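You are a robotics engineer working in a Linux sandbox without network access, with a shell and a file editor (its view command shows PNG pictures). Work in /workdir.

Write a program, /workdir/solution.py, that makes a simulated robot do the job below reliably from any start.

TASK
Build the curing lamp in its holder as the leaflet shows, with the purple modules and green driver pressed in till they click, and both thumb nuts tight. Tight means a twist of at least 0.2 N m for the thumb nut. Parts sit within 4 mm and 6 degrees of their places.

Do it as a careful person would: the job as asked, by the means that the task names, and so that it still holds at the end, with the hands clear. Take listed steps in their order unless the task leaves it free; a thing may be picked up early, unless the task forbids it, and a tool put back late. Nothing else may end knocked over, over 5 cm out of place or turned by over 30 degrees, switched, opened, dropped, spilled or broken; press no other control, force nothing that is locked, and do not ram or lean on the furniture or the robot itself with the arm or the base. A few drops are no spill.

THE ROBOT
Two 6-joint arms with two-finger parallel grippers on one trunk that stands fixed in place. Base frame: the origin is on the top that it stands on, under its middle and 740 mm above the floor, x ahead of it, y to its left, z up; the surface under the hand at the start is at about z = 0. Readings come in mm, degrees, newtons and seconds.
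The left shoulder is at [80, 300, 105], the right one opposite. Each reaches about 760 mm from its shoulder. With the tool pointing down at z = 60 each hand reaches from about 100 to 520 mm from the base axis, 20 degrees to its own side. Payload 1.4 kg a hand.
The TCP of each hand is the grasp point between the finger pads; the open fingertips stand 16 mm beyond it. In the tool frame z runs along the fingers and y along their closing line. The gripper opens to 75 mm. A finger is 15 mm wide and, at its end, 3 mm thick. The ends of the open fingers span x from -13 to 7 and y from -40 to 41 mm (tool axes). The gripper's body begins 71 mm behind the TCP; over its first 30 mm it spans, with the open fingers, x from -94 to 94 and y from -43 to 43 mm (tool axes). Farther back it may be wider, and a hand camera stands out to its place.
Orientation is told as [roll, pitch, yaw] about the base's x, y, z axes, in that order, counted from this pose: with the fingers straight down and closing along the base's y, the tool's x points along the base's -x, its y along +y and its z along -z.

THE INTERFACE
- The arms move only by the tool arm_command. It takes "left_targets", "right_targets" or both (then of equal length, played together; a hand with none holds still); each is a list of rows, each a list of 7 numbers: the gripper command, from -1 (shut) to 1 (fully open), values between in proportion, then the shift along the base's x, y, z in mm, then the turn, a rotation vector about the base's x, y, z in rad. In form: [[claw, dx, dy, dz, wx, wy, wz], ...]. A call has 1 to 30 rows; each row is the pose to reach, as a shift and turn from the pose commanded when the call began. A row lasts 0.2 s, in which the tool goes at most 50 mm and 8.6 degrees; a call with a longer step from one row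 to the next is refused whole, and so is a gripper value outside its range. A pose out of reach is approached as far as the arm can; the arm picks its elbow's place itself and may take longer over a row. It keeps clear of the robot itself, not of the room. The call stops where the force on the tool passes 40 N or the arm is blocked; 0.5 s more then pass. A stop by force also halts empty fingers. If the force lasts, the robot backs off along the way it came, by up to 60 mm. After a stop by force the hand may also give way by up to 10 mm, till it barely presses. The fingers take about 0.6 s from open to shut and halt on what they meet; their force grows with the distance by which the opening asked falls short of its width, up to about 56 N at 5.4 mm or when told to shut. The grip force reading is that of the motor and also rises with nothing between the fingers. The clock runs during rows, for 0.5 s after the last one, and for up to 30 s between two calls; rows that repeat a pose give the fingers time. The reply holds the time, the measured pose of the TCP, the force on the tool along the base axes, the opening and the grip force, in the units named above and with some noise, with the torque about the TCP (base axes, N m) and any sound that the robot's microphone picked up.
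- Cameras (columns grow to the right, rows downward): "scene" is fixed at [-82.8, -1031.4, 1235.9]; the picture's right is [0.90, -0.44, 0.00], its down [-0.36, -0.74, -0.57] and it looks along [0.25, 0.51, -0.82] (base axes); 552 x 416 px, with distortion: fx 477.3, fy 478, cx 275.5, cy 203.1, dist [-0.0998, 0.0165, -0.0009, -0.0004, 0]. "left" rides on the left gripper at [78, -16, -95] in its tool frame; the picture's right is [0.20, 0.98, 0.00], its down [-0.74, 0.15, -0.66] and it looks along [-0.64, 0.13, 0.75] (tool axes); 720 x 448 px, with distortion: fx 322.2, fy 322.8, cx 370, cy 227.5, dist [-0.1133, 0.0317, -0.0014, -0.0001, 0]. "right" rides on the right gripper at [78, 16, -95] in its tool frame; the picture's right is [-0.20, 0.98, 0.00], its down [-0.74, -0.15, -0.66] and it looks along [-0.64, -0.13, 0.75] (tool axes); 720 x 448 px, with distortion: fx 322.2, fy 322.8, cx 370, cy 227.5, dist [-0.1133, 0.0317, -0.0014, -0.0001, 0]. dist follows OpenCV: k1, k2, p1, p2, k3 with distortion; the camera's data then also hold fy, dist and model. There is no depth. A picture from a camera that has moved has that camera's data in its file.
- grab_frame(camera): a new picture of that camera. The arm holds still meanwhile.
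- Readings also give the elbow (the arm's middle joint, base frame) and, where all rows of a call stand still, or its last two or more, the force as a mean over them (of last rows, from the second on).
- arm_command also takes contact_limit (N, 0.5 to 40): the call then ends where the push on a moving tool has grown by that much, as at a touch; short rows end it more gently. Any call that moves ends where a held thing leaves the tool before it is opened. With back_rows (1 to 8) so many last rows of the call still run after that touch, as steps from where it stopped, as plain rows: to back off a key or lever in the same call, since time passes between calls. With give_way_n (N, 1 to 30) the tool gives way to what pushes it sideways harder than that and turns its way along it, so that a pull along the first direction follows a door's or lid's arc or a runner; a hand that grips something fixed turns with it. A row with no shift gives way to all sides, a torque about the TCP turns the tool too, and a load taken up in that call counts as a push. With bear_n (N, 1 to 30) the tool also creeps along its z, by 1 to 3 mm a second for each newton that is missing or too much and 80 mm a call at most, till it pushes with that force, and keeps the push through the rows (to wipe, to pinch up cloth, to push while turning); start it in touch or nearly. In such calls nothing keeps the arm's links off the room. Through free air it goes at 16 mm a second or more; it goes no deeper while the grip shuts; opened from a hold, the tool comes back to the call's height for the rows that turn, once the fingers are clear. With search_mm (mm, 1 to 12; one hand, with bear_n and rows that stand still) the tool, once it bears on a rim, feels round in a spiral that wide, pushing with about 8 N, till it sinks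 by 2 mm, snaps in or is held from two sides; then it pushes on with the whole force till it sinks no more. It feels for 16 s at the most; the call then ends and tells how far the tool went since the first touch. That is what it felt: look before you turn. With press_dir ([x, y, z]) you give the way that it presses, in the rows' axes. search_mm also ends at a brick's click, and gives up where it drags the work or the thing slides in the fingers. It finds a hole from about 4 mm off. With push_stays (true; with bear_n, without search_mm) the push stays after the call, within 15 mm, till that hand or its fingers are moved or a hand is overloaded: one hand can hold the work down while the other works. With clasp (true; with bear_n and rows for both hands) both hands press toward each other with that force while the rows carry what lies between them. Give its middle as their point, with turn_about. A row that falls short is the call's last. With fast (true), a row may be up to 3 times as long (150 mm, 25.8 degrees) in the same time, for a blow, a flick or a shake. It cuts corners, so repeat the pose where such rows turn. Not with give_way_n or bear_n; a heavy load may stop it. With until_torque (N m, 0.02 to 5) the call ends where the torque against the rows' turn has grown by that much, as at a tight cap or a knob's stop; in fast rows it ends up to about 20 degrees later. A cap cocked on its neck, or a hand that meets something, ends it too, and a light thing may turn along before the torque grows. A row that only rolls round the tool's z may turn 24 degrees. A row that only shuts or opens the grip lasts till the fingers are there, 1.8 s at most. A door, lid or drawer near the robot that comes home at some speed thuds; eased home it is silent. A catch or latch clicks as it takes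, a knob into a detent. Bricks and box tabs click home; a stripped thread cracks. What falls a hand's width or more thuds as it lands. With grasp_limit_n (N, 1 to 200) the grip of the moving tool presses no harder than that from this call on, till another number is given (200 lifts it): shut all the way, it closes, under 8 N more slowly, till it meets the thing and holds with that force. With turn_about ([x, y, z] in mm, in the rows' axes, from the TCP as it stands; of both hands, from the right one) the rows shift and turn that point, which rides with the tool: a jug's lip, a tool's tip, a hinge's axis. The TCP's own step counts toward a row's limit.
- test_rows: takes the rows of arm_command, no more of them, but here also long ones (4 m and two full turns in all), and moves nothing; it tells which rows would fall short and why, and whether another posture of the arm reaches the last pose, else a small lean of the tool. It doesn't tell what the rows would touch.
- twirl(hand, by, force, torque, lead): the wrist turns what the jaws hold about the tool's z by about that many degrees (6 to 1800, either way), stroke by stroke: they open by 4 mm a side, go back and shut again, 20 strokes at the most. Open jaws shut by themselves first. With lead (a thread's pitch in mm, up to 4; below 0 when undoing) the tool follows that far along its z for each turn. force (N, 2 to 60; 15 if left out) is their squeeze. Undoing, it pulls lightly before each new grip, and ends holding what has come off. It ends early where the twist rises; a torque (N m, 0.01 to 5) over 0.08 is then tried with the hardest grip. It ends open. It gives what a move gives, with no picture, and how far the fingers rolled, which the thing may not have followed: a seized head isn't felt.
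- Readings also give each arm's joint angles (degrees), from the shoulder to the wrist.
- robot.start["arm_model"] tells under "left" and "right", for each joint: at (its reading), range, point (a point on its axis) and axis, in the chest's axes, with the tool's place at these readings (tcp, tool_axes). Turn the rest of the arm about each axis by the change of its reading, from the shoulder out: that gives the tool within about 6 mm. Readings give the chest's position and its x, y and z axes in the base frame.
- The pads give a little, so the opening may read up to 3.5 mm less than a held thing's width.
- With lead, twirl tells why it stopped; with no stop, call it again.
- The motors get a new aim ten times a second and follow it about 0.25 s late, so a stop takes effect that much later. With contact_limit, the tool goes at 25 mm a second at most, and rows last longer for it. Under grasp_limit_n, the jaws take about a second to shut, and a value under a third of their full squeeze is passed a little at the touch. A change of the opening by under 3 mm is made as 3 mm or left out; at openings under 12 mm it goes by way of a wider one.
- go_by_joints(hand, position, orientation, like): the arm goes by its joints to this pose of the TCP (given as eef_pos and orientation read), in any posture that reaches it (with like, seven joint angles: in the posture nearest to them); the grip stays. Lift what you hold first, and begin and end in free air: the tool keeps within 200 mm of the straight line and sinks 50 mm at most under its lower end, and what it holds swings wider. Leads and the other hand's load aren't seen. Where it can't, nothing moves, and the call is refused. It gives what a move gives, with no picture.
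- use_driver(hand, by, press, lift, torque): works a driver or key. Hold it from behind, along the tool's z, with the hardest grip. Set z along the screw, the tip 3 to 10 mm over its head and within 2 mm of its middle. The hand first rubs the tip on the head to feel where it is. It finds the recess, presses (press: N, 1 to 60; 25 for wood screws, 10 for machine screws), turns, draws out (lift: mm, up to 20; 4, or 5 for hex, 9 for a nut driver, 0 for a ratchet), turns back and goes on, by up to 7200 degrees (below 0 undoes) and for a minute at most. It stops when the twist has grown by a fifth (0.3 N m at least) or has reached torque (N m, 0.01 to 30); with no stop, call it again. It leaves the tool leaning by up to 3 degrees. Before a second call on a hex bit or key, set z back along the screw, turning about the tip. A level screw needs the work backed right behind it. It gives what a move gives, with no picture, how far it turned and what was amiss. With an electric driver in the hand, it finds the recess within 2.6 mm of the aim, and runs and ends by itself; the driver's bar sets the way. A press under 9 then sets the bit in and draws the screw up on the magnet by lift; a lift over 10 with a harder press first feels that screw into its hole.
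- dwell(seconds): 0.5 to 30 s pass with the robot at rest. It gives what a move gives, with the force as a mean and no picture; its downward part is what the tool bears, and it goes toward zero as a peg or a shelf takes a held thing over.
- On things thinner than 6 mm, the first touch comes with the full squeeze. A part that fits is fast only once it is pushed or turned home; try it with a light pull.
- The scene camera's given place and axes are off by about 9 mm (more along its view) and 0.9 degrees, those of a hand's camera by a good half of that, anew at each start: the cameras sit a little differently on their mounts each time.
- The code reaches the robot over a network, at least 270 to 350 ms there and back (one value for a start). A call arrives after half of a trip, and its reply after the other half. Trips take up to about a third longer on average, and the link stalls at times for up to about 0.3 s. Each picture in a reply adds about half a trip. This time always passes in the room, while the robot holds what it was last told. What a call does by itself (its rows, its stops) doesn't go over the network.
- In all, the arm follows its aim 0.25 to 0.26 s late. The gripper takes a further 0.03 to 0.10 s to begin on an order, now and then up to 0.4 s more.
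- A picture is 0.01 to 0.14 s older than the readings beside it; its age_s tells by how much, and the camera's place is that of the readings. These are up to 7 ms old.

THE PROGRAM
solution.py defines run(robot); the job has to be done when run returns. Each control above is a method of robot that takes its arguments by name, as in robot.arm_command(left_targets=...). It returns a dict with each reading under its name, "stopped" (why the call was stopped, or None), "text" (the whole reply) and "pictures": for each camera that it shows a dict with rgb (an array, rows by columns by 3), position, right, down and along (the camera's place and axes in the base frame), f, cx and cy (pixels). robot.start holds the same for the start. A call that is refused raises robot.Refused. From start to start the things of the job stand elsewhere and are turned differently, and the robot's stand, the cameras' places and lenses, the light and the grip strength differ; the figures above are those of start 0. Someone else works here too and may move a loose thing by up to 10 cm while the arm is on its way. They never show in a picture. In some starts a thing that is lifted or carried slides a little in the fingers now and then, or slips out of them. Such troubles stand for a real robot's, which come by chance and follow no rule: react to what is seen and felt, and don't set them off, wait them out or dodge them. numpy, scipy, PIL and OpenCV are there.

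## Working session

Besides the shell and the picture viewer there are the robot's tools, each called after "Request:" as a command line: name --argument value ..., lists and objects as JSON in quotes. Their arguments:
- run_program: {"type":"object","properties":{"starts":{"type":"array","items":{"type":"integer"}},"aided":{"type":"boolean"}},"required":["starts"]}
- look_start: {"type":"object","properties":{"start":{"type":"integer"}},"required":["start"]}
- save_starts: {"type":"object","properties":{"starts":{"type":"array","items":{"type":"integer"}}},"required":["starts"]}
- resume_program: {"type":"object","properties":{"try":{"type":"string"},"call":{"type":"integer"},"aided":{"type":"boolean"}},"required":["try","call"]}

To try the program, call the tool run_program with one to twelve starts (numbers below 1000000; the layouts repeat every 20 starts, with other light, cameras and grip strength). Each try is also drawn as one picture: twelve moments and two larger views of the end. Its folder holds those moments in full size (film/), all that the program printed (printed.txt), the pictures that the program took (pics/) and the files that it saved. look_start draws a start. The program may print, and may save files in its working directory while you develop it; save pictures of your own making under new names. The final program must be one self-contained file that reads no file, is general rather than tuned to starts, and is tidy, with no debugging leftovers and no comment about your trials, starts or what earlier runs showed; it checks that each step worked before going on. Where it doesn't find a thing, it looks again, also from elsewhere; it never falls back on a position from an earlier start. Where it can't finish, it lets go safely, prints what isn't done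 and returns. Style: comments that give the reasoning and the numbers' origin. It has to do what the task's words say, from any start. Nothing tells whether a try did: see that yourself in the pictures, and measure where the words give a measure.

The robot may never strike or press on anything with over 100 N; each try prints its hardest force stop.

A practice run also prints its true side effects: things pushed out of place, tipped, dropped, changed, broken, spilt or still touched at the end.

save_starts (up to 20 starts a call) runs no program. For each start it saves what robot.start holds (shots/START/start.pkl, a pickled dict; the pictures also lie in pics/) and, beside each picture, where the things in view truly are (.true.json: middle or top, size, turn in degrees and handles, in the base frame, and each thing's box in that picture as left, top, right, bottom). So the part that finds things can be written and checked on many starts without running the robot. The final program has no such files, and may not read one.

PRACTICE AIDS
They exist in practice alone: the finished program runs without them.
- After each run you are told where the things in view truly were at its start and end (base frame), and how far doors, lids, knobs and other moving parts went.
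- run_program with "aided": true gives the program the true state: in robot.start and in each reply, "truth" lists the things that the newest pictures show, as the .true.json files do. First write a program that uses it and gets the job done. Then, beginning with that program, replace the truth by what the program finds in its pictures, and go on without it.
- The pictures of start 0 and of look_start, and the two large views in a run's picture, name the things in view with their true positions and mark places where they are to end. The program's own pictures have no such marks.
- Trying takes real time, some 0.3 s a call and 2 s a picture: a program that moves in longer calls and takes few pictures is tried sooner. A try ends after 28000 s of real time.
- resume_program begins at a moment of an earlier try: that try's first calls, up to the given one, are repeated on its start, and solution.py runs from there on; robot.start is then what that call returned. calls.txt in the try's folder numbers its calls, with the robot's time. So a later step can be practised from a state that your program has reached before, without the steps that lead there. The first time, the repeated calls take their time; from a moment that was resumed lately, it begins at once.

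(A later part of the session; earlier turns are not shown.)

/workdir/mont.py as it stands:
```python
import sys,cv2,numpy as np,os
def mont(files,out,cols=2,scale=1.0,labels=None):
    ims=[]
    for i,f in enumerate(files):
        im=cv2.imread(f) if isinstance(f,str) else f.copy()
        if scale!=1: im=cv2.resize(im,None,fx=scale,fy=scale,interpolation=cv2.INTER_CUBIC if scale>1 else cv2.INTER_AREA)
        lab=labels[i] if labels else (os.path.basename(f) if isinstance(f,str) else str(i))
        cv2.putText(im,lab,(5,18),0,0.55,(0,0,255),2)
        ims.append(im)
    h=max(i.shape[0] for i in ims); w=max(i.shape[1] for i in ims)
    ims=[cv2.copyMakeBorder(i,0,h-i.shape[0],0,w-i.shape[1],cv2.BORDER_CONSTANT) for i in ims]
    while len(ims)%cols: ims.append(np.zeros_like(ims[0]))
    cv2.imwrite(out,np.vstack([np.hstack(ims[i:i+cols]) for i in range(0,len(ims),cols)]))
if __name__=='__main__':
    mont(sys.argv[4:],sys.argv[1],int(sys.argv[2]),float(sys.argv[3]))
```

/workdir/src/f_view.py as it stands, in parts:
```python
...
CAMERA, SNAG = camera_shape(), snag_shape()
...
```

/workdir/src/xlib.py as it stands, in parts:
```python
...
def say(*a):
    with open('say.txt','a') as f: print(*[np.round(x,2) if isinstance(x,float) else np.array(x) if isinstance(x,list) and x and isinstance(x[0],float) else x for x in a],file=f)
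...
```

View /workdir/runs/029_start71/film.png

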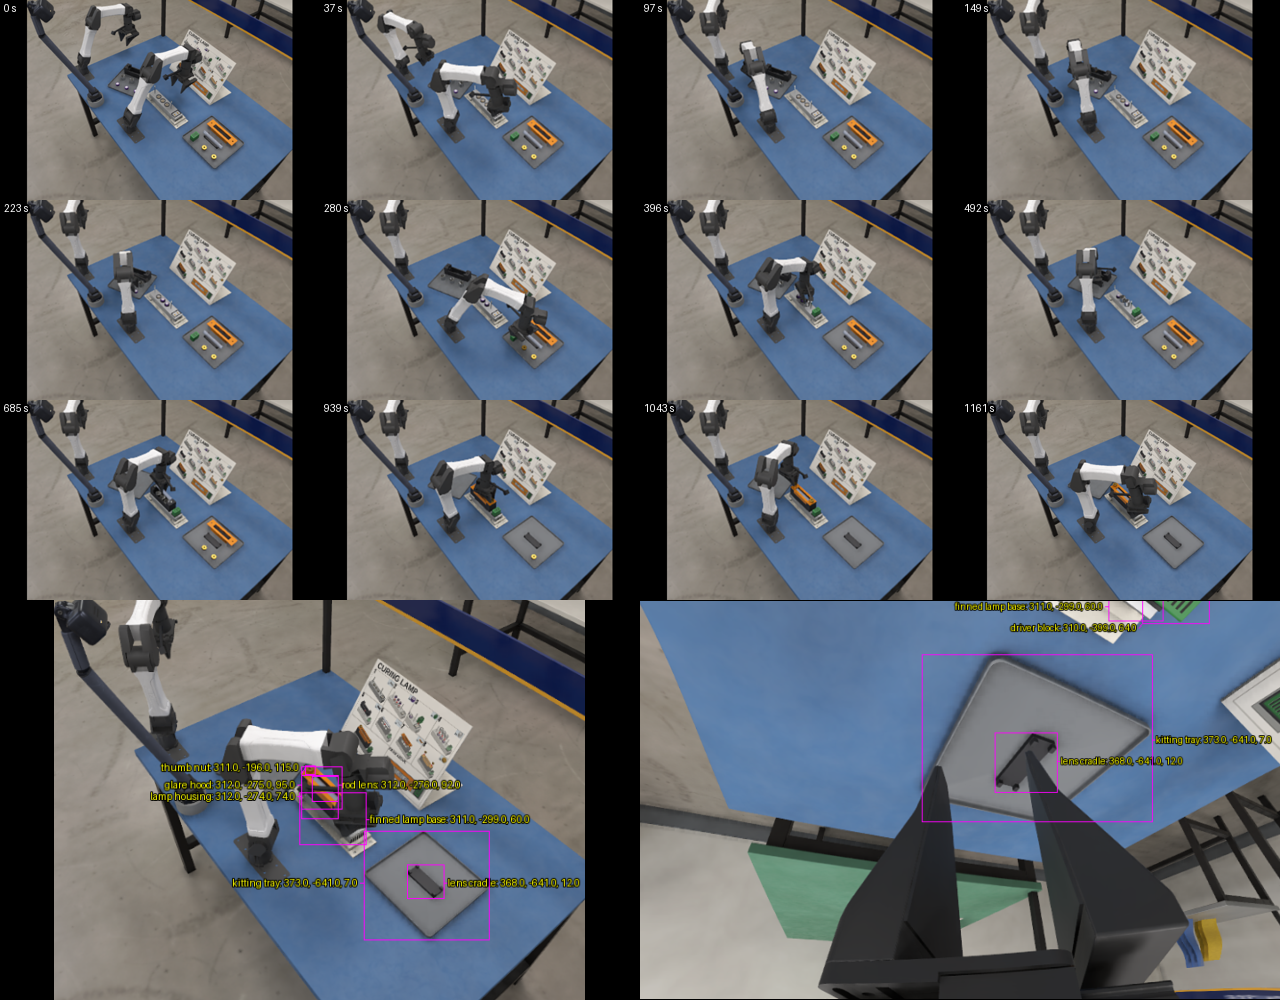

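Request:
run_program --starts '[80,81,82,83,84,85,86,87,88,89,90,91]' --aided true

```text
start 80: the program ran to its end; ended at 1031 s after 438 calls; force stops 0; side effects: none; picture: runs/030_start80/film.png
truly, at the start (base frame, mm): reflector middle [297.0, 132.0, 18.0], turned -109.0 degrees; reflector middle [275.0, 66.0, 18.0], turned -109.0 degrees; reflector middle [252.0, -1.0, 18.0], turned -109.0 degrees; lamp housing middle [345.0, 42.0, 32.0], turned -109.0 degrees; rod lens middle [322.0, -670.0, 22.0], turned 1.0 degrees; glare hood middle [393.0, -669.0, 16.0], turned -89.0 degrees; light module middle [234.0, 154.0, 11.0], turned -109.0 degrees; light module middle [211.0, 87.0, 11.0], turned -109.0 degrees; light module middle [189.0, 21.0, 11.0], turned -109.0 degrees; thumb nut middle [252.0, -677.0, 12.0], turned -89.0 degrees; thumb nut middle [254.0, -747.0, 12.0], turned -89.0 degrees; driver block middle [255.0, -597.0, 22.0], turned -89.0 degrees; finned lamp base middle [310.0, -300.0, 60.0], turned -90.0 degrees; leaflet middle [618.0, -400.0, 133.0], turned -76.0 degrees; kitting tray middle [282.0, 63.0, 7.0], turned -109.0 degrees; lens cradle middle [322.0, -670.0, 12.0], turned -89.0 degrees
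truly, at the end (base frame, mm): reflector middle [311.0, -234.0, 65.0], turned 164.0 degrees; reflector middle [311.0, -314.0, 65.0], turned 176.0 degrees; reflector middle [311.0, -274.0, 65.0], turned -140.0 degrees; lamp housing middle [311.0, -275.0, 74.0], turned -90.0 degrees; rod lens middle [310.0, -276.0, 92.0], turned -180.0 degrees; glare hood middle [312.0, -275.0, 96.0], turned 90.0 degrees; light module middle [311.0, -234.0, 53.0], turned 161.0 degrees; light module middle [311.0, -314.0, 53.0], turned -110.0 degrees; light module middle [311.0, -274.0, 53.0], turned -95.0 degrees; thumb nut middle [311.0, -196.0, 116.0], turned -31.0 degrees; driver block middle [311.0, -399.0, 64.0], turned -90.0 degrees; finned lamp base middle [311.0, -299.0, 60.0], turned -90.0 degrees; lens cradle middle [322.0, -670.0, 12.0], turned -89.0 degrees; kitting tray middle [327.0, -670.0, 7.0], turned -89.0 degrees; leaflet middle [618.0, -400.0, 133.0], turned -76.0 degrees
left 0 call 437 t 1024.4 cpu 243

start 81: the program ran to its end; ended at 978 s after 416 calls; force stops 0; side effects: none; picture: runs/030_start81/film.png
truly, at the start (base frame, mm): reflector middle [244.0, 84.0, 18.0], turned -60.0 degrees; reflector middle [279.0, 24.0, 18.0], turned -60.0 degrees; reflector middle [314.0, -37.0, 18.0], turned -60.0 degrees; lamp housing middle [343.0, 61.0, 32.0], turned -60.0 degrees; rod lens middle [279.0, -649.0, 22.0], turned -2.0 degrees; glare hood middle [350.0, -652.0, 16.0], turned -93.0 degrees; light module middle [186.0, 51.0, 11.0], turned -60.0 degrees; light module middle [221.0, -10.0, 11.0], turned -60.0 degrees; light module middle [256.0, -71.0, 11.0], turned -60.0 degrees; thumb nut middle [209.0, -650.0, 12.0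], turned -93.0 degrees; thumb nut middle [206.0, -720.0, 12.0], turned -93.0 degrees; driver block middle [218.0, -571.0, 22.0], turned -93.0 degrees; finned lamp base middle [310.0, -300.0, 60.0], turned -90.0 degrees; leaflet middle [604.0, -257.0, 133.0], turned -89.0 degrees; kitting tray middle [286.0, 28.0, 7.0], turned -60.0 degrees; lens cradle middle [279.0, -649.0, 12.0], turned -93.0 degrees
truly, at the end (base frame, mm): reflector middle [311.0, -274.0, 65.0], turned -150.0 degrees; reflector middle [311.0, -315.0, 65.0], turned -3.0 degrees; reflector middle [311.0, -235.0, 65.0], turned -120.0 degrees; lamp housing middle [311.0, -275.0, 74.0], turned -90.0 degrees; rod lens middle [311.0, -276.0, 92.0], turned -180.0 degrees; glare hood middle [312.0, -276.0, 96.0], turned 90.0 degrees; light module middle [310.0, -315.0, 53.0], turned -90.0 degrees; light module middle [311.0, -275.0, 53.0], turned -90.0 degrees; light module middle [311.0, -235.0, 53.0], turned -90.0 degrees; thumb nut middle [310.0, -353.0, 116.0], turned 43.0 degrees; thumb nut middle [311.0, -197.0, 116.0], turned -63.0 degrees; driver block middle [310.0, -400.0, 64.0], turned -90.0 degrees; lens cradle middle [279.0, -649.0, 12.0], turned -93.0 degrees; kitting tray middle [284.0, -649.0, 7.0], turned -93.0 degrees; finned lamp base middle [311.0, -300.0, 60.0], turned -90.0 degrees
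left 0 call 415 t 971.0 cpu 232

start 82: the program ran to its end; ended at 1142 s after 460 calls; force stops 0; side effects: none; picture: runs/030_start82/film.png
truly, at the start (base frame, mm): reflector middle [331.0, 313.0, 18.0], turned -106.0 degrees; reflector middle [311.0, 246.0, 18.0], turned -106.0 degrees; reflector middle [292.0, 179.0, 18.0], turned -106.0 degrees; lamp housing middle [382.0, 225.0, 32.0], turned -106.0 degrees; rod lens middle [307.0, -425.0, 22.0], turned -14.0 degrees; glare hood middle [376.0, -443.0, 16.0], turned -104.0 degrees; light module middle [267.0, 332.0, 11.0], turned -106.0 degrees; light module middle [247.0, 265.0, 11.0], turned -106.0 degrees; light module middle [227.0, 198.0, 11.0], turned -106.0 degrees; thumb nut middle [238.0, -413.0, 12.0], turned -104.0 degrees; thumb nut middle [221.0, -481.0, 12.0], turned -104.0 degrees; driver block middle [262.0, -337.0, 22.0], turned -104.0 degrees; kitting tray middle [319.0, 244.0, 7.0], turned -106.0 degrees; lens cradle middle [307.0, -425.0, 12.0], turned -104.0 degrees; kitting tray middle [312.0, -427.0, 7.0], turned -104.0 degrees; finned lamp base middle [310.0, -100.0, 60.0], turned -90.0 degrees
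truly, at the end (base frame, mm): lamp housing middle [312.0, -75.0, 74.0], turned 90.0 degrees; rod lens middle [311.0, -75.0, 92.0], turned -178.0 degrees; glare hood middle [312.0, -75.0, 95.0], turned 90.0 degrees; thumb nut middle [311.0, 4.0, 115.0], turned 167.0 degrees; thumb nut middle [311.0, -152.0, 115.0], turned -116.0 degrees; driver block middle [311.0, -199.0, 64.0], turned -90.0 degrees; lens cradle middle [306.0, -425.0, 12.0], turned -104.0 degrees; kitting tray middle [312.0, -427.0, 7.0], turned -104.0 degrees; kitting tray middle [319.0, 244.0, 7.0], turned -106.0 degrees; finned lamp base middle [311.0, -99.0, 60.0], turned -90.0 degrees
left 0 call 459 t 1137.3 cpu 249

start 83: the program ran to its end; ended at 1161 s after 491 calls; force stops 0; side effects: none; picture: runs/030_start83/film.png
truly, at the start (base frame, mm): reflector middle [266.0, 125.0, 18.0], turned -71.0 degrees; reflector middle [288.0, 58.0, 18.0], turned -71.0 degrees; reflector middle [310.0, -8.0, 18.0], turned -71.0 degrees; lamp housing middle [358.0, 82.0, 32.0], turned -71.0 degrees; rod lens middle [272.0, -625.0, 22.0], turned -23.0 degrees; glare hood middle [337.0, -653.0, 16.0], turned -113.0 degrees; light module middle [202.0, 104.0, 11.0], turned -71.0 degrees; light module middle [225.0, 37.0, 11.0], turned -71.0 degrees; light module middle [247.0, -29.0, 11.0], turned -71.0 degrees; thumb nut middle [205.0, -602.0, 12.0], turned -113.0 degrees; thumb nut middle [178.0, -667.0, 12.0], turned -113.0 degrees; driver block middle [241.0, -531.0, 22.0], turned -113.0 degrees; finned lamp base middle [310.0, -300.0, 60.0], turned -90.0 degrees; leaflet middle [615.0, -311.0, 133.0], turned -79.0 degrees; kitting tray middle [296.0, 61.0, 7.0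], turned -71.0 degrees; lens cradle middle [272.0, -625.0, 12.0], turned -113.0 degrees
truly, at the end (base frame, mm): reflector middle [311.0, -235.0, 65.0], turned -27.0 degrees; reflector middle [310.0, -316.0, 65.0], turned -161.0 degrees; reflector middle [311.0, -275.0, 65.0], turned -148.0 degrees; lamp housing middle [311.0, -276.0, 74.0], turned -90.0 degrees; rod lens middle [311.0, -278.0, 92.0], turned 0.0 degrees; glare hood middle [311.0, -276.0, 95.0], turned 90.0 degrees; light module middle [311.0, -236.0, 53.0], turned -146.0 degrees; light module middle [311.0, -316.0, 53.0], turned -27.0 degrees; light module middle [311.0, -276.0, 53.0], turned -12.0 degrees; thumb nut middle [311.0, -198.0, 115.0], turned 151.0 degrees; thumb nut middle [311.0, -354.0, 115.0], turned 125.0 degrees; driver block middle [311.0, -401.0, 64.0], turned -90.0 degrees; lens cradle middle [272.0, -625.0, 12.0], turned -113.0 degrees; kitting tray middle [276.0, -627.0, 7.0], turned -113.0 degrees; finned lamp base middle [311.0, -301.0, 60.0], turned -90.0 degrees
left 0 call 490 t 1153.8 cpu 260

start 84: the program ran to its end; ended at 1112 s after 484 calls; force stops 0; side effects: none; picture: runs/030_start84/film.png
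truly, at the start (base frame, mm): reflector middle [315.0, 379.0, 18.0], turned -103.0 degrees; reflector middle [299.0, 311.0, 18.0], turned -103.0 degrees; reflector middle [282.0, 243.0, 18.0], turned -103.0 degrees; lamp housing middle [371.0, 294.0, 32.0], turned -103.0 degrees; rod lens middle [308.0, -360.0, 22.0], turned 3.0 degrees; glare hood middle [379.0, -356.0, 16.0], turned -87.0 degrees; light module middle [250.0, 395.0, 11.0], turned -103.0 degrees; light module middle [234.0, 327.0, 11.0], turned -103.0 degrees; light module middle [217.0, 259.0, 11.0], turned -103.0 degrees; thumb nut middle [239.0, -368.0, 12.0], turned -87.0 degrees; thumb nut middle [242.0, -438.0, 12.0], turned -87.0 degrees; driver block middle [240.0, -288.0, 22.0], turned -87.0 degrees; kitting tray middle [306.0, 309.0, 7.0], turned -103.0 degrees; lens cradle middle [308.0, -360.0, 12.0], turned -87.0 degrees; kitting tray middle [313.0, -360.0, 7.0], turned -87.0 degrees; leaflet middle [629.0, -113.0, 133.0], turned -75.0 degrees
truly, at the end (base frame, mm): lamp housing middle [310.0, 25.0, 74.0], turned 90.0 degrees; rod lens middle [310.0, 27.0, 92.0], turned 180.0 degrees; glare hood middle [311.0, 27.0, 95.0], turned -90.0 degrees; thumb nut middle [311.0, 104.0, 115.0], turned -45.0 degrees; thumb nut middle [310.0, -52.0, 115.0], turned -38.0 degrees; driver block middle [310.0, -99.0, 64.0], turned -90.0 degrees; lens cradle middle [308.0, -360.0, 12.0], turned -87.0 degrees; kitting tray middle [313.0, -360.0, 7.0], turned -87.0 degrees; kitting tray middle [306.0, 309.0, 7.0], turned -103.0 degrees
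left 0 call 483 t 1108.7 cpu 277

start 85: the program ran to its end; ended at 1167 s after 495 calls; force stops 0; side effects: none; picture: runs/030_start85/film.png
truly, at the start (base frame, mm): reflector middle [349.0, 441.0, 18.0], turned -93.0 degrees; reflector middle [346.0, 371.0, 18.0], turned -93.0 degrees; reflector middle [343.0, 302.0, 18.0], turned -93.0 degrees; lamp housing middle [420.0, 368.0, 32.0], turned -93.0 degrees; rod lens middle [287.0, -325.0, 22.0], turned -18.0 degrees; glare hood middle [354.0, -347.0, 16.0], turned -108.0 degrees; light module middle [282.0, 445.0, 11.0], turned -93.0 degrees; light module middle [279.0, 375.0, 11.0], turned -93.0 degrees; light module middle [276.0, 305.0, 11.0], turned -93.0 degrees; thumb nut middle [218.0, -308.0, 12.0], turned -108.0 degrees; thumb nut middle [197.0, -375.0, 12.0], turned -108.0 degrees; driver block middle [248.0, -234.0, 22.0], turned -108.0 degrees; kitting tray middle [354.0, 371.0, 7.0], turned -93.0 degrees; lens cradle middle [287.0, -325.0, 12.0], turned -108.0 degrees; kitting tray middle [291.0, -326.0, 7.0], turned -108.0 degrees; leaflet middle [600.0, -140.0, 133.0], turned -78.0 degrees
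truly, at the end (base frame, mm): lamp housing middle [311.0, 24.0, 74.0], turned 90.0 degrees; rod lens middle [311.0, 25.0, 92.0], turned 0.0 degrees; glare hood middle [311.0, 24.0, 95.0], turned -90.0 degrees; thumb nut middle [311.0, -53.0, 115.0], turned -95.0 degrees; thumb nut middle [311.0, 103.0, 115.0], turned -53.0 degrees; driver block middle [311.0, -100.0, 64.0], turned -90.0 degrees; lens cradle middle [286.0, -325.0, 12.0], turned -108.0 degrees; kitting tray middle [291.0, -326.0, 7.0], turned -108.0 degrees; kitting tray middle [354.0, 371.0, 7.0], turned -93.0 degrees
left 0 call 494 t 1163.9 cpu 266

start 86: the program ran to its end; ended at 1189 s after 487 calls; force stops 0; side effects: none; picture: runs/030_start86/film.png
truly, at the start (base frame, mm): reflector middle [257.0, 104.0, 18.0], turned -69.0 degrees; reflector middle [282.0, 39.0, 18.0], turned -69.0 degrees; lamp housing middle [351.0, 65.0, 32.0], turned -69.0 degrees; rod lens middle [271.0, -613.0, 22.0], turned -1.0 degrees; glare hood middle [342.0, -615.0, 16.0], turned -91.0 degrees; light module middle [195.0, 80.0, 11.0], turned -69.0 degrees; light module middle [219.0, 15.0, 11.0], turned -69.0 degrees; light module middle [244.0, -51.0, 11.0], turned -69.0 degrees; thumb nut middle [201.0, -617.0, 12.0], turned -91.0 degrees; thumb nut middle [199.0, -687.0, 12.0], turned -91.0 degrees; driver block middle [207.0, -537.0, 22.0], turned -91.0 degrees; finned lamp base middle [310.0, -300.0, 60.0], turned -90.0 degrees; leaflet middle [642.0, -352.0, 133.0], turned -90.0 degrees; kitting tray middle [290.0, 41.0, 7.0], turned -69.0 degrees; lens cradle middle [271.0, -613.0, 12.0], turned -91.0 degrees; kitting tray middle [276.0, -613.0, 7.0], turned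 -91.0 degrees
truly, at the end (base frame, mm): reflector middle [311.0, -275.0, 65.0], turned -151.0 degrees; reflector middle [311.0, -315.0, 65.0], turned -44.0 degrees; lamp housing middle [311.0, -274.0, 74.0], turned -90.0 degrees; rod lens middle [311.0, -274.0, 92.0], turned 180.0 degrees; glare hood middle [312.0, -275.0, 95.0], turned 90.0 degrees; light module middle [311.0, -234.0, 53.0], turned -99.0 degrees; light module middle [311.0, -314.0, 53.0], turned -98.0 degrees; light module middle [311.0, -274.0, 53.0], turned -83.0 degrees; thumb nut middle [311.0, -196.0, 115.0], turned -84.0 degrees; driver block middle [310.0, -399.0, 64.0], turned -90.0 degrees; lens cradle middle [270.0, -613.0, 12.0], turned -91.0 degrees; kitting tray middle [276.0, -613.0, 7.0], turned -91.0 degrees; finned lamp base middle [311.0, -299.0, 60.0], turned -90.0 degrees
left 0 call 486 t 1181.7 cpu 270

start 87: the program ran to its end; ended at 1088 s after 444 calls; force stops 0; side effects: none; picture: runs/030_start87/film.png
truly, at the start (base frame, mm): reflector middle [227.0, 71.0, 18.0], turned -69.0 degrees; reflector middle [252.0, 6.0, 18.0], turned -69.0 degrees; reflector middle [278.0, -59.0, 18.0], turned -69.0 degrees; lamp housing middle [321.0, 33.0, 32.0], turned -69.0 degrees; rod lens middle [287.0, -637.0, 22.0], turned -27.0 degrees; glare hood middle [350.0, -670.0, 16.0], turned -117.0 degrees; light module middle [164.0, 47.0, 11.0], turned -69.0 degrees; light module middle [190.0, -18.0, 11.0], turned -69.0 degrees; light module middle [215.0, -84.0, 11.0], turned -69.0 degrees; thumb nut middle [223.0, -610.0, 12.0], turned -117.0 degrees; thumb nut middle [191.0, -672.0, 12.0], turned -117.0 degrees; driver block middle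 [264.0, -541.0, 22.0], turned -117.0 degrees; finned lamp base middle [310.0, -300.0, 60.0], turned -90.0 degrees; leaflet middle [620.0, -396.0, 133.0], turned -103.0 degrees; kitting tray middle [260.0, 9.0, 7.0], turned -69.0 degrees; lens cradle middle [287.0, -637.0, 12.0], turned -117.0 degrees
truly, at the end (base frame, mm): reflector middle [312.0, -314.0, 65.0], turned -56.0 degrees; reflector middle [312.0, -274.0, 65.0], turned -146.0 degrees; lamp housing middle [311.0, -275.0, 74.0], turned -90.0 degrees; rod lens middle [311.0, -274.0, 92.0], turned 0.0 degrees; glare hood middle [312.0, -274.0, 95.0], turned -90.0 degrees; light module middle [311.0, -274.0, 53.0], turned -99.0 degrees; light module middle [311.0, -314.0, 53.0], turned -130.0 degrees; thumb nut middle [311.0, -196.0, 115.0], turned -75.0 degrees; thumb nut middle [311.0, -352.0, 115.0], turned -90.0 degrees; driver block middle [311.0, -399.0, 64.0], turned -90.0 degrees; lens cradle middle [287.0, -637.0, 12.0], turned -117.0 degrees; kitting tray middle [292.0, -639.0, 7.0], turned -117.0 degrees; finned lamp base middle [311.0, -299.0, 60.0], turned -90.0 degrees; leaflet middle [620.0, -396.0, 133.0], turned -103.0 degrees
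left 0 call 443 t 1080.6 cpu 215

start 88: the program ran to its end; ended at 1152 s after 459 calls; force stops 0; side effects: none; picture: runs/030_start88/film.png
truly, at the start (base frame, mm): reflector middle [325.0, 128.0, 18.0], turned -90.0 degrees; reflector middle [325.0, 58.0, 18.0], turned -90.0 degrees; reflector middle [325.0, -12.0, 18.0], turned -90.0 degrees; lamp housing middle [399.0, 58.0, 32.0], turned -90.0 degrees; rod lens middle [248.0, -657.0, 22.0], turned 29.0 degrees; glare hood middle [311.0, -623.0, 16.0], turned -61.0 degrees; light module middle [258.0, 128.0, 11.0], turned -90.0 degrees; light module middle [258.0, 58.0, 11.0], turned -90.0 degrees; light module middle [258.0, -12.0, 11.0], turned -90.0 degrees; thumb nut middle [189.0, -695.0, 12.0], turned -61.0 degrees; thumb nut middle [223.0, -756.0, 12.0], turned -61.0 degrees; driver block middle [155.0, -622.0, 22.0], turned -61.0 degrees; finned lamp base middle [310.0, -300.0, 60.0], turned -90.0 degrees; leaflet middle [621.0, -207.0, 133.0], turned -94.0 degrees; kitting tray middle [333.0, 58.0, 7.0], turned -90.0 degrees; kitting tray middle [253.0, -655.0, 7.0], turned -61.0 degrees
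truly, at the end (base frame, mm): reflector middle [310.0, -234.0, 65.0], turned -166.0 degrees; reflector middle [310.0, -315.0, 65.0], turned -166.0 degrees; reflector middle [311.0, -274.0, 65.0], turned -152.0 degrees; lamp housing middle [311.0, -275.0, 74.0], turned -90.0 degrees; rod lens middle [311.0, -276.0, 92.0], turned 0.0 degrees; glare hood middle [311.0, -276.0, 95.0], turned 90.0 degrees; light module middle [310.0, -235.0, 53.0], turned 43.0 degrees; light module middle [310.0, -275.0, 53.0], turned -78.0 degrees; light module middle [310.0, -315.0, 53.0], turned 179.0 degrees; thumb nut middle [310.0, -197.0, 115.0], turned -27.0 degrees; driver block middle [310.0, -400.0, 64.0], turned -90.0 degrees; lens cradle middle [248.0, -657.0, 12.0], turned -62.0 degrees; kitting tray middle [253.0, -655.0, 7.0], turned -61.0 degrees; finned lamp base middle [310.0, -300.0, 60.0], turned -90.0 degrees
left 0 call 458 t 1144.6 cpu 257

start 89: the program ran to its end; ended at 1115 s after 460 calls; force stops 0; side effects: none; picture: runs/030_start89/film.png
truly, at the start (base frame, mm): reflector middle [252.0, 121.0, 18.0], turned -103.0 degrees; reflector middle [235.0, 53.0, 18.0], turned -103.0 degrees; reflector middle [219.0, -16.0, 18.0], turned -103.0 degrees; lamp housing middle [308.0, 36.0, 32.0], turned -103.0 degrees; rod lens middle [280.0, -674.0, 22.0], turned 32.0 degrees; glare hood middle [340.0, -637.0, 16.0], turned -58.0 degrees; light module middle [186.0, 136.0, 11.0], turned -103.0 degrees; light module middle [170.0, 68.0, 11.0], turned -103.0 degrees; light module middle [154.0, 0.0, 11.0], turned -103.0 degrees; thumb nut middle [223.0, -715.0, 12.0], turned -58.0 degrees; thumb nut middle [260.0, -775.0,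 12.0], turned -58.0 degrees; driver block middle [185.0, -645.0, 22.0], turned -58.0 degrees; finned lamp base middle [310.0, -300.0, 60.0], turned -90.0 degrees; leaflet middle [550.0, -192.0, 133.0], turned -90.0 degrees; kitting tray middle [243.0, 51.0, 7.0], turned -103.0 degrees; kitting tray middle [284.0, -672.0, 7.0], turned -58.0 degrees
truly, at the end (base frame, mm): reflector middle [310.0, -234.0, 65.0], turned -179.0 degrees; reflector middle [311.0, -314.0, 65.0], turned 180.0 degrees; reflector middle [311.0, -274.0, 65.0], turned -164.0 degrees; lamp housing middle [310.0, -275.0, 74.0], turned -90.0 degrees; rod lens middle [310.0, -273.0, 92.0], turned -179.0 degrees; glare hood middle [310.0, -274.0, 95.0], turned 90.0 degrees; light module middle [310.0, -234.0, 53.0], turned -178.0 degrees; light module middle [310.0, -314.0, 53.0], turned -103.0 degrees; light module middle [310.0, -274.0, 53.0], turned -88.0 degrees; thumb nut middle [310.0, -352.0, 115.0], turned -59.0 degrees; thumb nut middle [310.0, -196.0, 115.0], turned 30.0 degrees; driver block middle [310.0, -399.0, 64.0], turned -90.0 degrees; finned lamp base middle [310.0, -299.0, 60.0], turned -90.0 degrees; lens cradle middle [280.0, -674.0, 12.0], turned -58.0 degrees; kitting tray middle [284.0, -672.0, 7.0], turned -58.0 degrees
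left 0 call 459 t 1108.2 cpu 261

start 90: the program ran to its end; ended at 1051 s after 436 calls; force stops 0; side effects: none; picture: runs/030_start90/film.png
truly, at the start (base frame, mm): reflector middle [238.0, 72.0, 18.0], turned -81.0 degrees; reflector middle [248.0, 3.0, 18.0], turned -81.0 degrees; reflector middle [259.0, -66.0, 18.0], turned -81.0 degrees; lamp housing middle [321.0, 14.0, 32.0], turned -81.0 degrees; glare hood middle [377.0, -646.0, 16.0], turned -76.0 degrees; light module middle [171.0, 62.0, 11.0], turned -81.0 degrees; light module middle [182.0, -7.0, 11.0], turned -81.0 degrees; light module middle [192.0, -76.0, 11.0], turned -81.0 degrees; thumb nut middle [241.0, -684.0, 12.0], turned -76.0 degrees; thumb nut middle [257.0, -752.0, 12.0], turned -76.0 degrees; driver block middle [227.0, -605.0, 22.0], turned -76.0 degrees; finned lamp base middle [310.0, -300.0, 60.0], turned -90.0 degrees; leaflet middle [586.0, -238.0, 133.0], turned -93.0 degrees; kitting tray middle [256.0, 4.0, 7.0], turned -81.0 degrees; kitting tray middle [312.0, -661.0, 7.0], turned -76.0 degrees
truly, at the end (base frame, mm): reflector middle [312.0, -314.0, 65.0], turned -173.0 degrees; reflector middle [311.0, -273.0, 65.0], turned -158.0 degrees; reflector middle [311.0, -234.0, 65.0], turned -142.0 degrees; lamp housing middle [311.0, -275.0, 74.0], turned -90.0 degrees; rod lens middle [312.0, -274.0, 92.0], turned -172.0 degrees; glare hood middle [312.0, -275.0, 95.0], turned 90.0 degrees; light module middle [311.0, -314.0, 53.0], turned -97.0 degrees; light module middle [311.0, -274.0, 53.0], turned -127.0 degrees; light module middle [311.0, -234.0, 53.0], turned -128.0 degrees; thumb nut middle [311.0, -352.0, 115.0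], turned -62.0 degrees; thumb nut middle [311.0, -196.0, 115.0], turned -126.0 degrees; driver block middle [311.0, -399.0, 64.0], turned -91.0 degrees; finned lamp base middle [311.0, -299.0, 60.0], turned -90.0 degrees; lens cradle middle [307.0, -662.0, 12.0], turned -76.0 degrees; kitting tray middle [312.0, -661.0, 7.0], turned -76.0 degrees
left 0 call 435 t 1043.6 cpu 243

start 91: the program ran to its end; ended at 1062 s after 452 calls; force stops 0; side effects: none; picture: runs/030_start91/film.png
truly, at the start (base frame, mm): reflector middle [242.0, 71.0, 18.0], turned -65.0 degrees; reflector middle [272.0, 8.0, 18.0], turned -65.0 degrees; reflector middle [302.0, -55.0, 18.0], turned -65.0 degrees; lamp housing middle [339.0, 39.0, 32.0], turned -65.0 degrees; rod lens middle [368.0, -641.0, 22.0], turned 1.0 degrees; glare hood middle [439.0, -640.0, 16.0], turned -89.0 degrees; light module middle [181.0, 42.0, 11.0], turned -65.0 degrees; light module middle [211.0, -21.0, 11.0], turned -65.0 degrees; light module middle [241.0, -84.0, 11.0], turned -65.0 degrees; thumb nut middle [298.0, -648.0, 12.0], turned -89.0 degrees; thumb nut middle [300.0, -718.0, 12.0], turned -89.0 degrees; driver block middle [302.0, -567.0, 22.0], turned -89.0 degrees; finned lamp base middle [310.0, -300.0, 60.0], turned -90.0 degrees; leaflet middle [646.0, -242.0, 133.0], turned -93.0 degrees; kitting tray middle [279.0, 11.0, 7.0], turned -65.0 degrees; lens cradle middle [368.0, -641.0, 12.0], turned -89.0 degrees
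truly, at the end (base frame, mm): reflector middle [311.0, -314.0, 65.0], turned -155.0 degrees; reflector middle [311.0, -274.0, 65.0], turned -21.0 degrees; reflector middle [311.0, -234.0, 65.0], turned -125.0 degrees; lamp housing middle [312.0, -275.0, 74.0], turned -90.0 degrees; rod lens middle [311.0, -276.0, 92.0], turned 0.0 degrees; glare hood middle [311.0, -274.0, 95.0], turned 90.0 degrees; light module middle [311.0, -314.0, 53.0], turned -96.0 degrees; light module middle [311.0, -274.0, 53.0], turned -96.0 degrees; light module middle [311.0, -234.0, 53.0], turned -97.0 degrees; thumb nut middle [311.0, -352.0, 115.0], turned -74.0 degrees; thumb nut middle [311.0, -196.0, 115.0], turned -134.0 degrees; driver block middle [311.0, -399.0, 64.0], turned -90.0 degrees; finned lamp base middle [311.0, -299.0, 60.0], turned -90.0 degrees; lens cradle middle [368.0, -641.0, 12.0], turned -89.0 degrees; kitting tray middle [373.0, -641.0, 7.0], turned -89.0 degrees
left 0 call 451 t 1054.9 cpu 236
```

```bash
cd /workdir; cat > ov.sh <<'EOF'
#!/bin/sh
for d in runs/$1_*; do e=$(grep -E "^(NOT|AGAIN|PUT|LOST|SNAG|BAD|REPLAN|NO WAY|SURVEY|REFUSED|SEARCH|RIGHT)" $d/say.txt | cut -d' ' -f1-2 | sort | uniq -c | tr -s ' ' | tr '\n' ';'); echo "${d#runs/} snaps $(grep -c '^press [0-9]* True' $d/say.txt) tight $(grep '^tight' $d/say.txt | awk '{if($2>0.35)printf "%s ",$2}')|$e"; done; grep -H -E "^(LOST|PUT|BAD|SNAG|NOT SEATED)" runs/$1_*/say.txt | cut -c6-200
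EOF
chmod +x ov.sh; ./ov.sh 030; grep -A200 "== rod lens" runs/030_start90/say.txt | head -32 | cut -c1-130; grep -A200 "== rod lens" runs/030_start83/say.txt | grep -m12 -E "^(hook|centre|sink|seated|lamp|in hand)" | cut -c1-130
```

```text
030_start80 snaps 4 tight 0.39 0.36 | 1 SEARCH 9; 1 SURVEY driver;
030_start81 snaps 4 tight 0.42 0.42 | 2 SEARCH 9; 1 SURVEY rod;
030_start82 snaps 4 tight 0.37 0.41 | 1 NOT THERE; 1 SURVEY light;
030_start83 snaps 4 tight 0.4 0.38 | 1 AGAIN call; 1 SEARCH 9; 1 SNAG ('TRUE',; 1 SURVEY rod;
030_start84 snaps 4 tight 0.46 0.4 |
030_start85 snaps 4 tight 0.38 0.38 | 3 NOT THERE; 2 SEARCH 9; 1 SURVEY light; 1 SURVEY thumb;
030_start86 snaps 4 tight 0.37 0.48 | 2 SEARCH 9; 2 SNAG ('TRUE',; 1 SURVEY rod;
030_start87 snaps 4 tight 0.38 0.39 | 1 NOT THERE; 1 SURVEY reflector;
030_start88 snaps 4 tight 0.47 0.38 | 1 SEARCH 9; 1 SURVEY driver;
030_start89 snaps 4 tight 0.55 0.46 | 1 NOT THERE; 1 SURVEY driver;
030_start90 snaps 4 tight 0.36 0.39 | 1 SURVEY driver;
030_start91 snaps 4 tight 0.43 0.38 | 1 SNAG ('TRUE',;
030_start83/say.txt:SNAG ('TRUE', [266.0, 125.0, 18.0], -71.0, 0, 4.0)
030_start86/say.txt:SNAG ('TRUE', [351.0, 65.0, 32.0], -69.0, 0, 4.0)
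030_start86/say.txt:SNAG ('TRUE', [351.0, 65.0, 32.0], -69.0, 0, 4.0)
030_start91/say.txt:SNAG ('TRUE', [439.0, -640.0, 16.0], -89.0, 0, 4.0)
== rod lens right lean 0 cost 12.0 [ 299.6 -670.3   10.8] known 5 call 228 t 578.2 cpu 225
refit 20 0.88 142 0.78 [ 1.7 -0.6  3.  -1.  -0.  -0.2] 13.8
refit 6 0.96 136 0.91 [-2.3 -5.4  0.5  0.2 -0.   0.4] 14.4
refit 3 0.95 150 0.71 [ 2.   1.7  0.3 -0.1  0.  -0.2] 14.7
at grasp [-0.8 -0.8 -1.1  0.1 -0.2  0.3]
grip 18.9 50.8
in hand 0.93 89 [ 0.2  0.1 -0.   0.  -0.1  0.2] tip 5.9
lamp 0.73 130 [-0.3 -0.5  0.6 -0.   0.   0. ]
aligned [ 88.4 -61.8  32.6]
in hand 0.9 87 [ 0.9  0.2  0.1  0.1 -0.4  0.2] tip 6.1
lamp 0.9 90 [ 0.5  0.2  0.2 -0.   0.  -0. ]
aligned [ 0.2  0.3 21. ]
hook in -1 [ 0.1  4.5 19.4]
hook at wall [-0.2 -0.  18.6] [1.8 0.8 0.1]
hook level [-0.5 -3.8 12. ] [ 2.2 -0.1  0. ]
sink 6.0 [-1.8 -0.1  2.1] [ 0.9 -1.3  1.1]
sink -1 [-0.  -0.3 -0.4] [2.1 0.3 5.1]
lamp 0.9 123 [-0.1 -1.  -0.1  0.  -0.  -0. ]
seated 0.88 118 [-0.8  0.2  0.1  0.2 -0.   0. ] ('TRUE', [310.0, -275.0, 92.0], -1.0, 90, 82.0)
== hood right lean 6 cost 10.2 [ 368.  -649.1    5.3] known 4 call 259 t 652.6 cpu 231
refit 20 0.93 298 0.86 [ 1.2  1.3  0.8  0.5 -0.1 -0.2] 6.2
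refit 6 0.89 237 0.79 [-1.6 -0.9  0.1  0.5  0.5  0.1] 6.3
refit 3 0.96 262 0.94 [ 1.5  0.8  0.4  0.6  0.5 -0.2] 6.7
at grasp [-0.5 -0.9 -1.  -0.2 -0.1 -0. ]
grip 49.5 50.9
in hand 0.98 225 [ 1.3  0.1  6.  -0.1 -2.2  0.2] tip 14.9
lamp 0.78 199 [ 1.8 -1.3  2.2  0.1  0.2 -0. ]
aligned [ 87.5 -59.7  27.2]
in hand 0.98 225 [ 1.4  0.1  6.   0.1 -2.2  0.2] tip 14.9
lamp 0.83 99 [-1.7 -0.1 -0.4 -0.  -0.   0.1]
aligned [ 2.2  0.7 22.5]
sink 16.8 [-1.2  0.5 14. ] [0.5 0.4 1.1]
in hand 0.97 84 [ 0.1  0.   0.4  0.   0.2 -0. ] tip 4.7
lamp 0.72 124 [-0.5 -1.7  0.1 -0.   0.1 -0. ]
in hand 0.98 84 [ 0.   0.2 -0.4  0.1  0.9  0. ] tip 4.0
lamp 0.89 70 [ 0.9  0.1  0.1 -0.   0.  -0. ]
hook in -1 [ 0.8  3.2 18.2]
hook at wall [ 0.3 -0.9 17.4] [ 1.8  2.4 -0.7]
hook level [ 0.8 -1.5 13. ] [ 0.3  0.4 -0.5]
sink 7.0 [-1.4  1.   3.3] [ 0.7 -0.2 -0.1]
sink -1 [-0.4 -0.9  0.1] [0.3 1.2 5.8]
centre 0.85 [-1.4 -1.   1.1]
centre 1.85 [-0.4 -0.1  2.2]
lamp 0.9 116 [-0.5 -0.2  0.2  0.  -0.   0.2]
```

```bash
cd /workdir && for s in 83 86 91; do echo "--- $s"; grep -B6 -A1 "^SNAG" runs/030_start$s/say.txt | cut -c1-130; done; grep -B16 -A12 "^AGAIN" runs/030_start83/say.txt | cut -c1-130; cat dev.py | head -40
```

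```text
--- 83
lamp 0.91 129 [-0.7 -0.3 -0.1  0.   0.   0. ]
seated 0.94 132 [-0.2  0.7  0.1  0.   0.   0. ] ('TRUE', [310.0, -274.0, 65.0], -147.0, 0, 51.0)
== reflector right lean 0 cost 9.8 [268.7 127.8   6.9] known 6 call 176 t 443.0 cpu 199
refit 20 0.76 110 0.62 [-2.9  0.7  0.3 -0.2 -0.2  0. ] 7.2
refit 6 0.78 113 0.62 [ 0.2 -0.  -0.1 -0.4 -0.1  0. ] 7.2
at grasp [  0.9  -2.1 -18.6   0.5   0.2   0.2]
SNAG ('TRUE', [266.0, 125.0, 18.0], -71.0, 0, 4.0)
== reflector right lean 12 cost 12.8 [271.2 126.6   7.2] known 6 call 189 t 479.4 cpu 219
--- 86
lamp 0.78 47 [-0.7 -1.1 -0.2  0.   0.   0. ]
seated 0.91 124 [-0.5  1.1  0.1  0.1  0.1  0. ] ('TRUE', [310.0, -234.0, 65.0], -128.0, 0, 51.0)
== housing right lean 12 cost 13.7 [362.1  67.8   5.6] known 4 call 207 t 526.8 cpu 210
refit 20 0.81 251 0.76 [-1.2  1.2  0.5  0.8 -0.1  0.4] 6.1
refit 6 0.81 207 0.73 [-0.4  0.5  0.5  0.5 -0.1  0.1] 6.5
at grasp [ -9.3  -1.7 -44.8   1.2  -0.7  -0.2]
SNAG ('TRUE', [351.0, 65.0, 32.0], -69.0, 0, 4.0)
== housing right lean 0 cost 25.3 [360.   68.8   6.5] known 4 call 218 t 553.3 cpu 226
refit 20 0.78 251 0.72 [ 0.3 -1.   0.  -1.   0.   0.1] 6.6
refit 6 0.73 166 0.65 [-0.1  0.1 -0.2 -1.4 -0.1 -0.2] 6.4
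at grasp [ -0.3   1.8 -16.2  -0.7  -0.    0.1]
SNAG ('TRUE', [351.0, 65.0, 32.0], -69.0, 0, 4.0)
== housing right lean 12 cost 34.7 [359.5  69.5   6.4] known 4 call 233 t 595.4 cpu 240
--- 91
== hood right lean 12 cost 12.4 [ 424.8 -644.9    4.4] known 5 call 261 t 638.7 cpu 219
refit 20 0.91 290 0.82 [ 0.2  3.5  2.3  0.5  0.5 -0.5] 6.7
UNSETTLED [-0.7  1.3 -9.6] 2.5
refit 6 0.84 224 0.7 [-2.6  0.9  1.   0.5  0.7  0.1] 7.7
UNSETTLED [ 5.7 -5.9 -2. ] 2.0
at grasp [-15.7   9.2 -24.1  -2.8  -3.    1. ]
SNAG ('TRUE', [439.0, -640.0, 16.0], -89.0, 0, 4.0)
== hood right lean 12 cost 26.6 [ 427.2 -649.3    7.7] known 5 call 282 t 690.6 cpu 224
== thumb nut right lean 0 cost 8.6 [ 177.8 -667.     5.5] known 3 call 319 t 790.8 cpu 254
refit 20 0.85 51 0.79 [ 0.6 -1.1  2.8 -0.  -0.   0. ] 8.2
refit 6 0.8 48 0.78 [-2.1  0.7 -1.1 -0.   0.  -0. ] 7.2
refit 3 0.82 49 0.82 [-0.2 -1.   0.3 -0.   0.1 -0. ] 7.5
at grasp [-0.9 -0.1 -1.4 -0.1 -0.2  0. ]
grip 24.9 55.0
in hand 0.85 35 [-0.5  0.   1.1  0.  -0.6 -0. ] tip 9.6
lamp 0.63 108 [-0.2  0.5 -1.6  0.  -0.1 -0.1]
aligned [-2.2 -0.2 20.3]
in hand 0.8 32 [-0.7  0.   1.5  0.  -1.1 -0. ] tip 9.9
lamp 0.62 107 [ 0.7  0.3 -0.2 -0.   0.  -0. ]
aligned [-1.5 -0.6  4.1]
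sink -2 [ 0.6  0.1 -0.6] [0.7 0.  5.4]
caught 2.99 [ 1.  -1.2 -0.4]
started 55 [-0.3 -1.2 -0.4] [ 0.  -0.   0.1]
pull 4.34 [0.8 0.1 0. ]
AGAIN call 344 t 842.9 cpu 256
in hand 0.73 30 [-0.1  0.   0.1  0.   0.1  0. ] tip 8.6
lamp 0.63 112 [-0.1  1.4  0.1 -0.  -0.   0.2]
aligned [-0.8 -0.1 23.3]
in hand 0.9 37 [-0.4  0.   1.   0.  -0.7 -0. ] tip 9.4
lamp 0.67 109 [ 0.4 -0.8 -0.1  0.  -0.  -0.1]
aligned [-0.6 -0.2  5.7]
sink -2 [-0.5 -0.4  0. ] [ 1.8 -1.4  6.2]
caught 1.18 [-1.3  1.5 -0.5]
started 55 [-1.   0.9 -0.5] [-0.1  0.1  0.1]
pull 0.3 [-0.8  0.5 -6.6]
lamp 0.67 345 [-0.2 -1.9 -0.4 -0.   0.1 -0.9]
seated 0.83 50 [-0.3  2.9  0.  -0.2  0.   0. ] ('TRUE', [310.0, -354.0, 121.0], 179.0, 0, 113.0)
import pickle,json,glob,sys,time
def note(*a): pass
say=mark=note
for _f in 'a_geom b_shape c_parts d_picture e_arm e_arm2 f_view g_plan h_find'.split(): exec(compile(open(f'/workdir/src/{_f}.py').read(),_f,'exec'))
from mont import mont
np.set_printoptions(precision=2,suppress=True,linewidth=200)
class Fake:
    def __init__(s,start): s.start=start
KIND={'light module':MODULE,'reflector':REFLECTOR,'thumb nut':NUT,'driver block':DRIVER,'lamp housing':HOUSING,'glare hood':HOOD,'rod lens':LENS}
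KIND.update({k.name:k for k in list(KIND.values())})
def truepose(k): return upright((*k['centre'][:2],0 if k['name']=='finned lamp base' else k['foot_top_z'][0]),k['yaw']+(0 if k['name']=='rod lens' else 90))
def log(run): return pickle.load(open(glob.glob(f'/workdir/runs/{run}*')[-1]+'/log.pkl','rb'))
def views(run,final=True):
    L=log(run);start=L[0][1]
    if 'arm_model' not in start or len(start.get('pictures',{}))<3: start=log(sorted(glob.glob('/workdir/runs/*_'+run.split('_')[1]))[0].split('/')[-1])[0][1]
    link=Link(Fake(start));V=[]
    for a,e in zip(link.arms,L[-1][1]): a.errors=e
    for l in L:
        if l[0]!='pic': continue
        d=l[3];link.reply=d['reply'];a=link.arms[l[1]=='left'];a.joints=d['joints'];a.load=None
        if d['load']: a.load=Part(KIND[d['load'][0]],None);a.load.grip=d['load'][1];a.load.taken=d['load'][-1]
        v=View(a,l[4]);v.tag,v.truth,v.d,v.part,v.call=l[2],l[5],d,a.load,d['call']
        v.lamp=Thing(Assembly((BASE,np.eye(4)),*[(k.shape.blank() if k is REFLECTOR else k.shape,frame((0,y,z-5.5*(k is NUT)))) for k,y,z in STEPS[:d['done']]]),L[-1][2] if d['lamp'] is None else d['lamp'])
        v.kind=STEPS[min(d['done'],11)][0];V.append(v)
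    return V
def draw(v,fits=(),box=(0,0,720,448),sc=1,shapes=()):
    im=cv2.resize((255*(v.picture.rgb[box[1]:box[3],box[0]:box[2],::-1]/255)**.75).astype(np.uint8),None,fx=sc,fy=sc,interpolation=cv2.INTER_CUBIC)
    def dots(P,cols):
        for p,c in zip(P,cols): cv2.circle(im,tuple(np.round(((p-box[:2]+.5)*sc-.5)*8).astype(int)),8,c,-1,cv2.LINE_AA,3)
    for f in fits:
        if f.count: dots(v.picture.pixels(apply(f.pose,f.place)),[(0,255,0) if ok else (0,0,255) for ok in f.found])
    for s,p in shapes:
        P=v.picture.outline(s,p,[])[1];dots(P,[(0,255,255)]*len(P))
    return im
```

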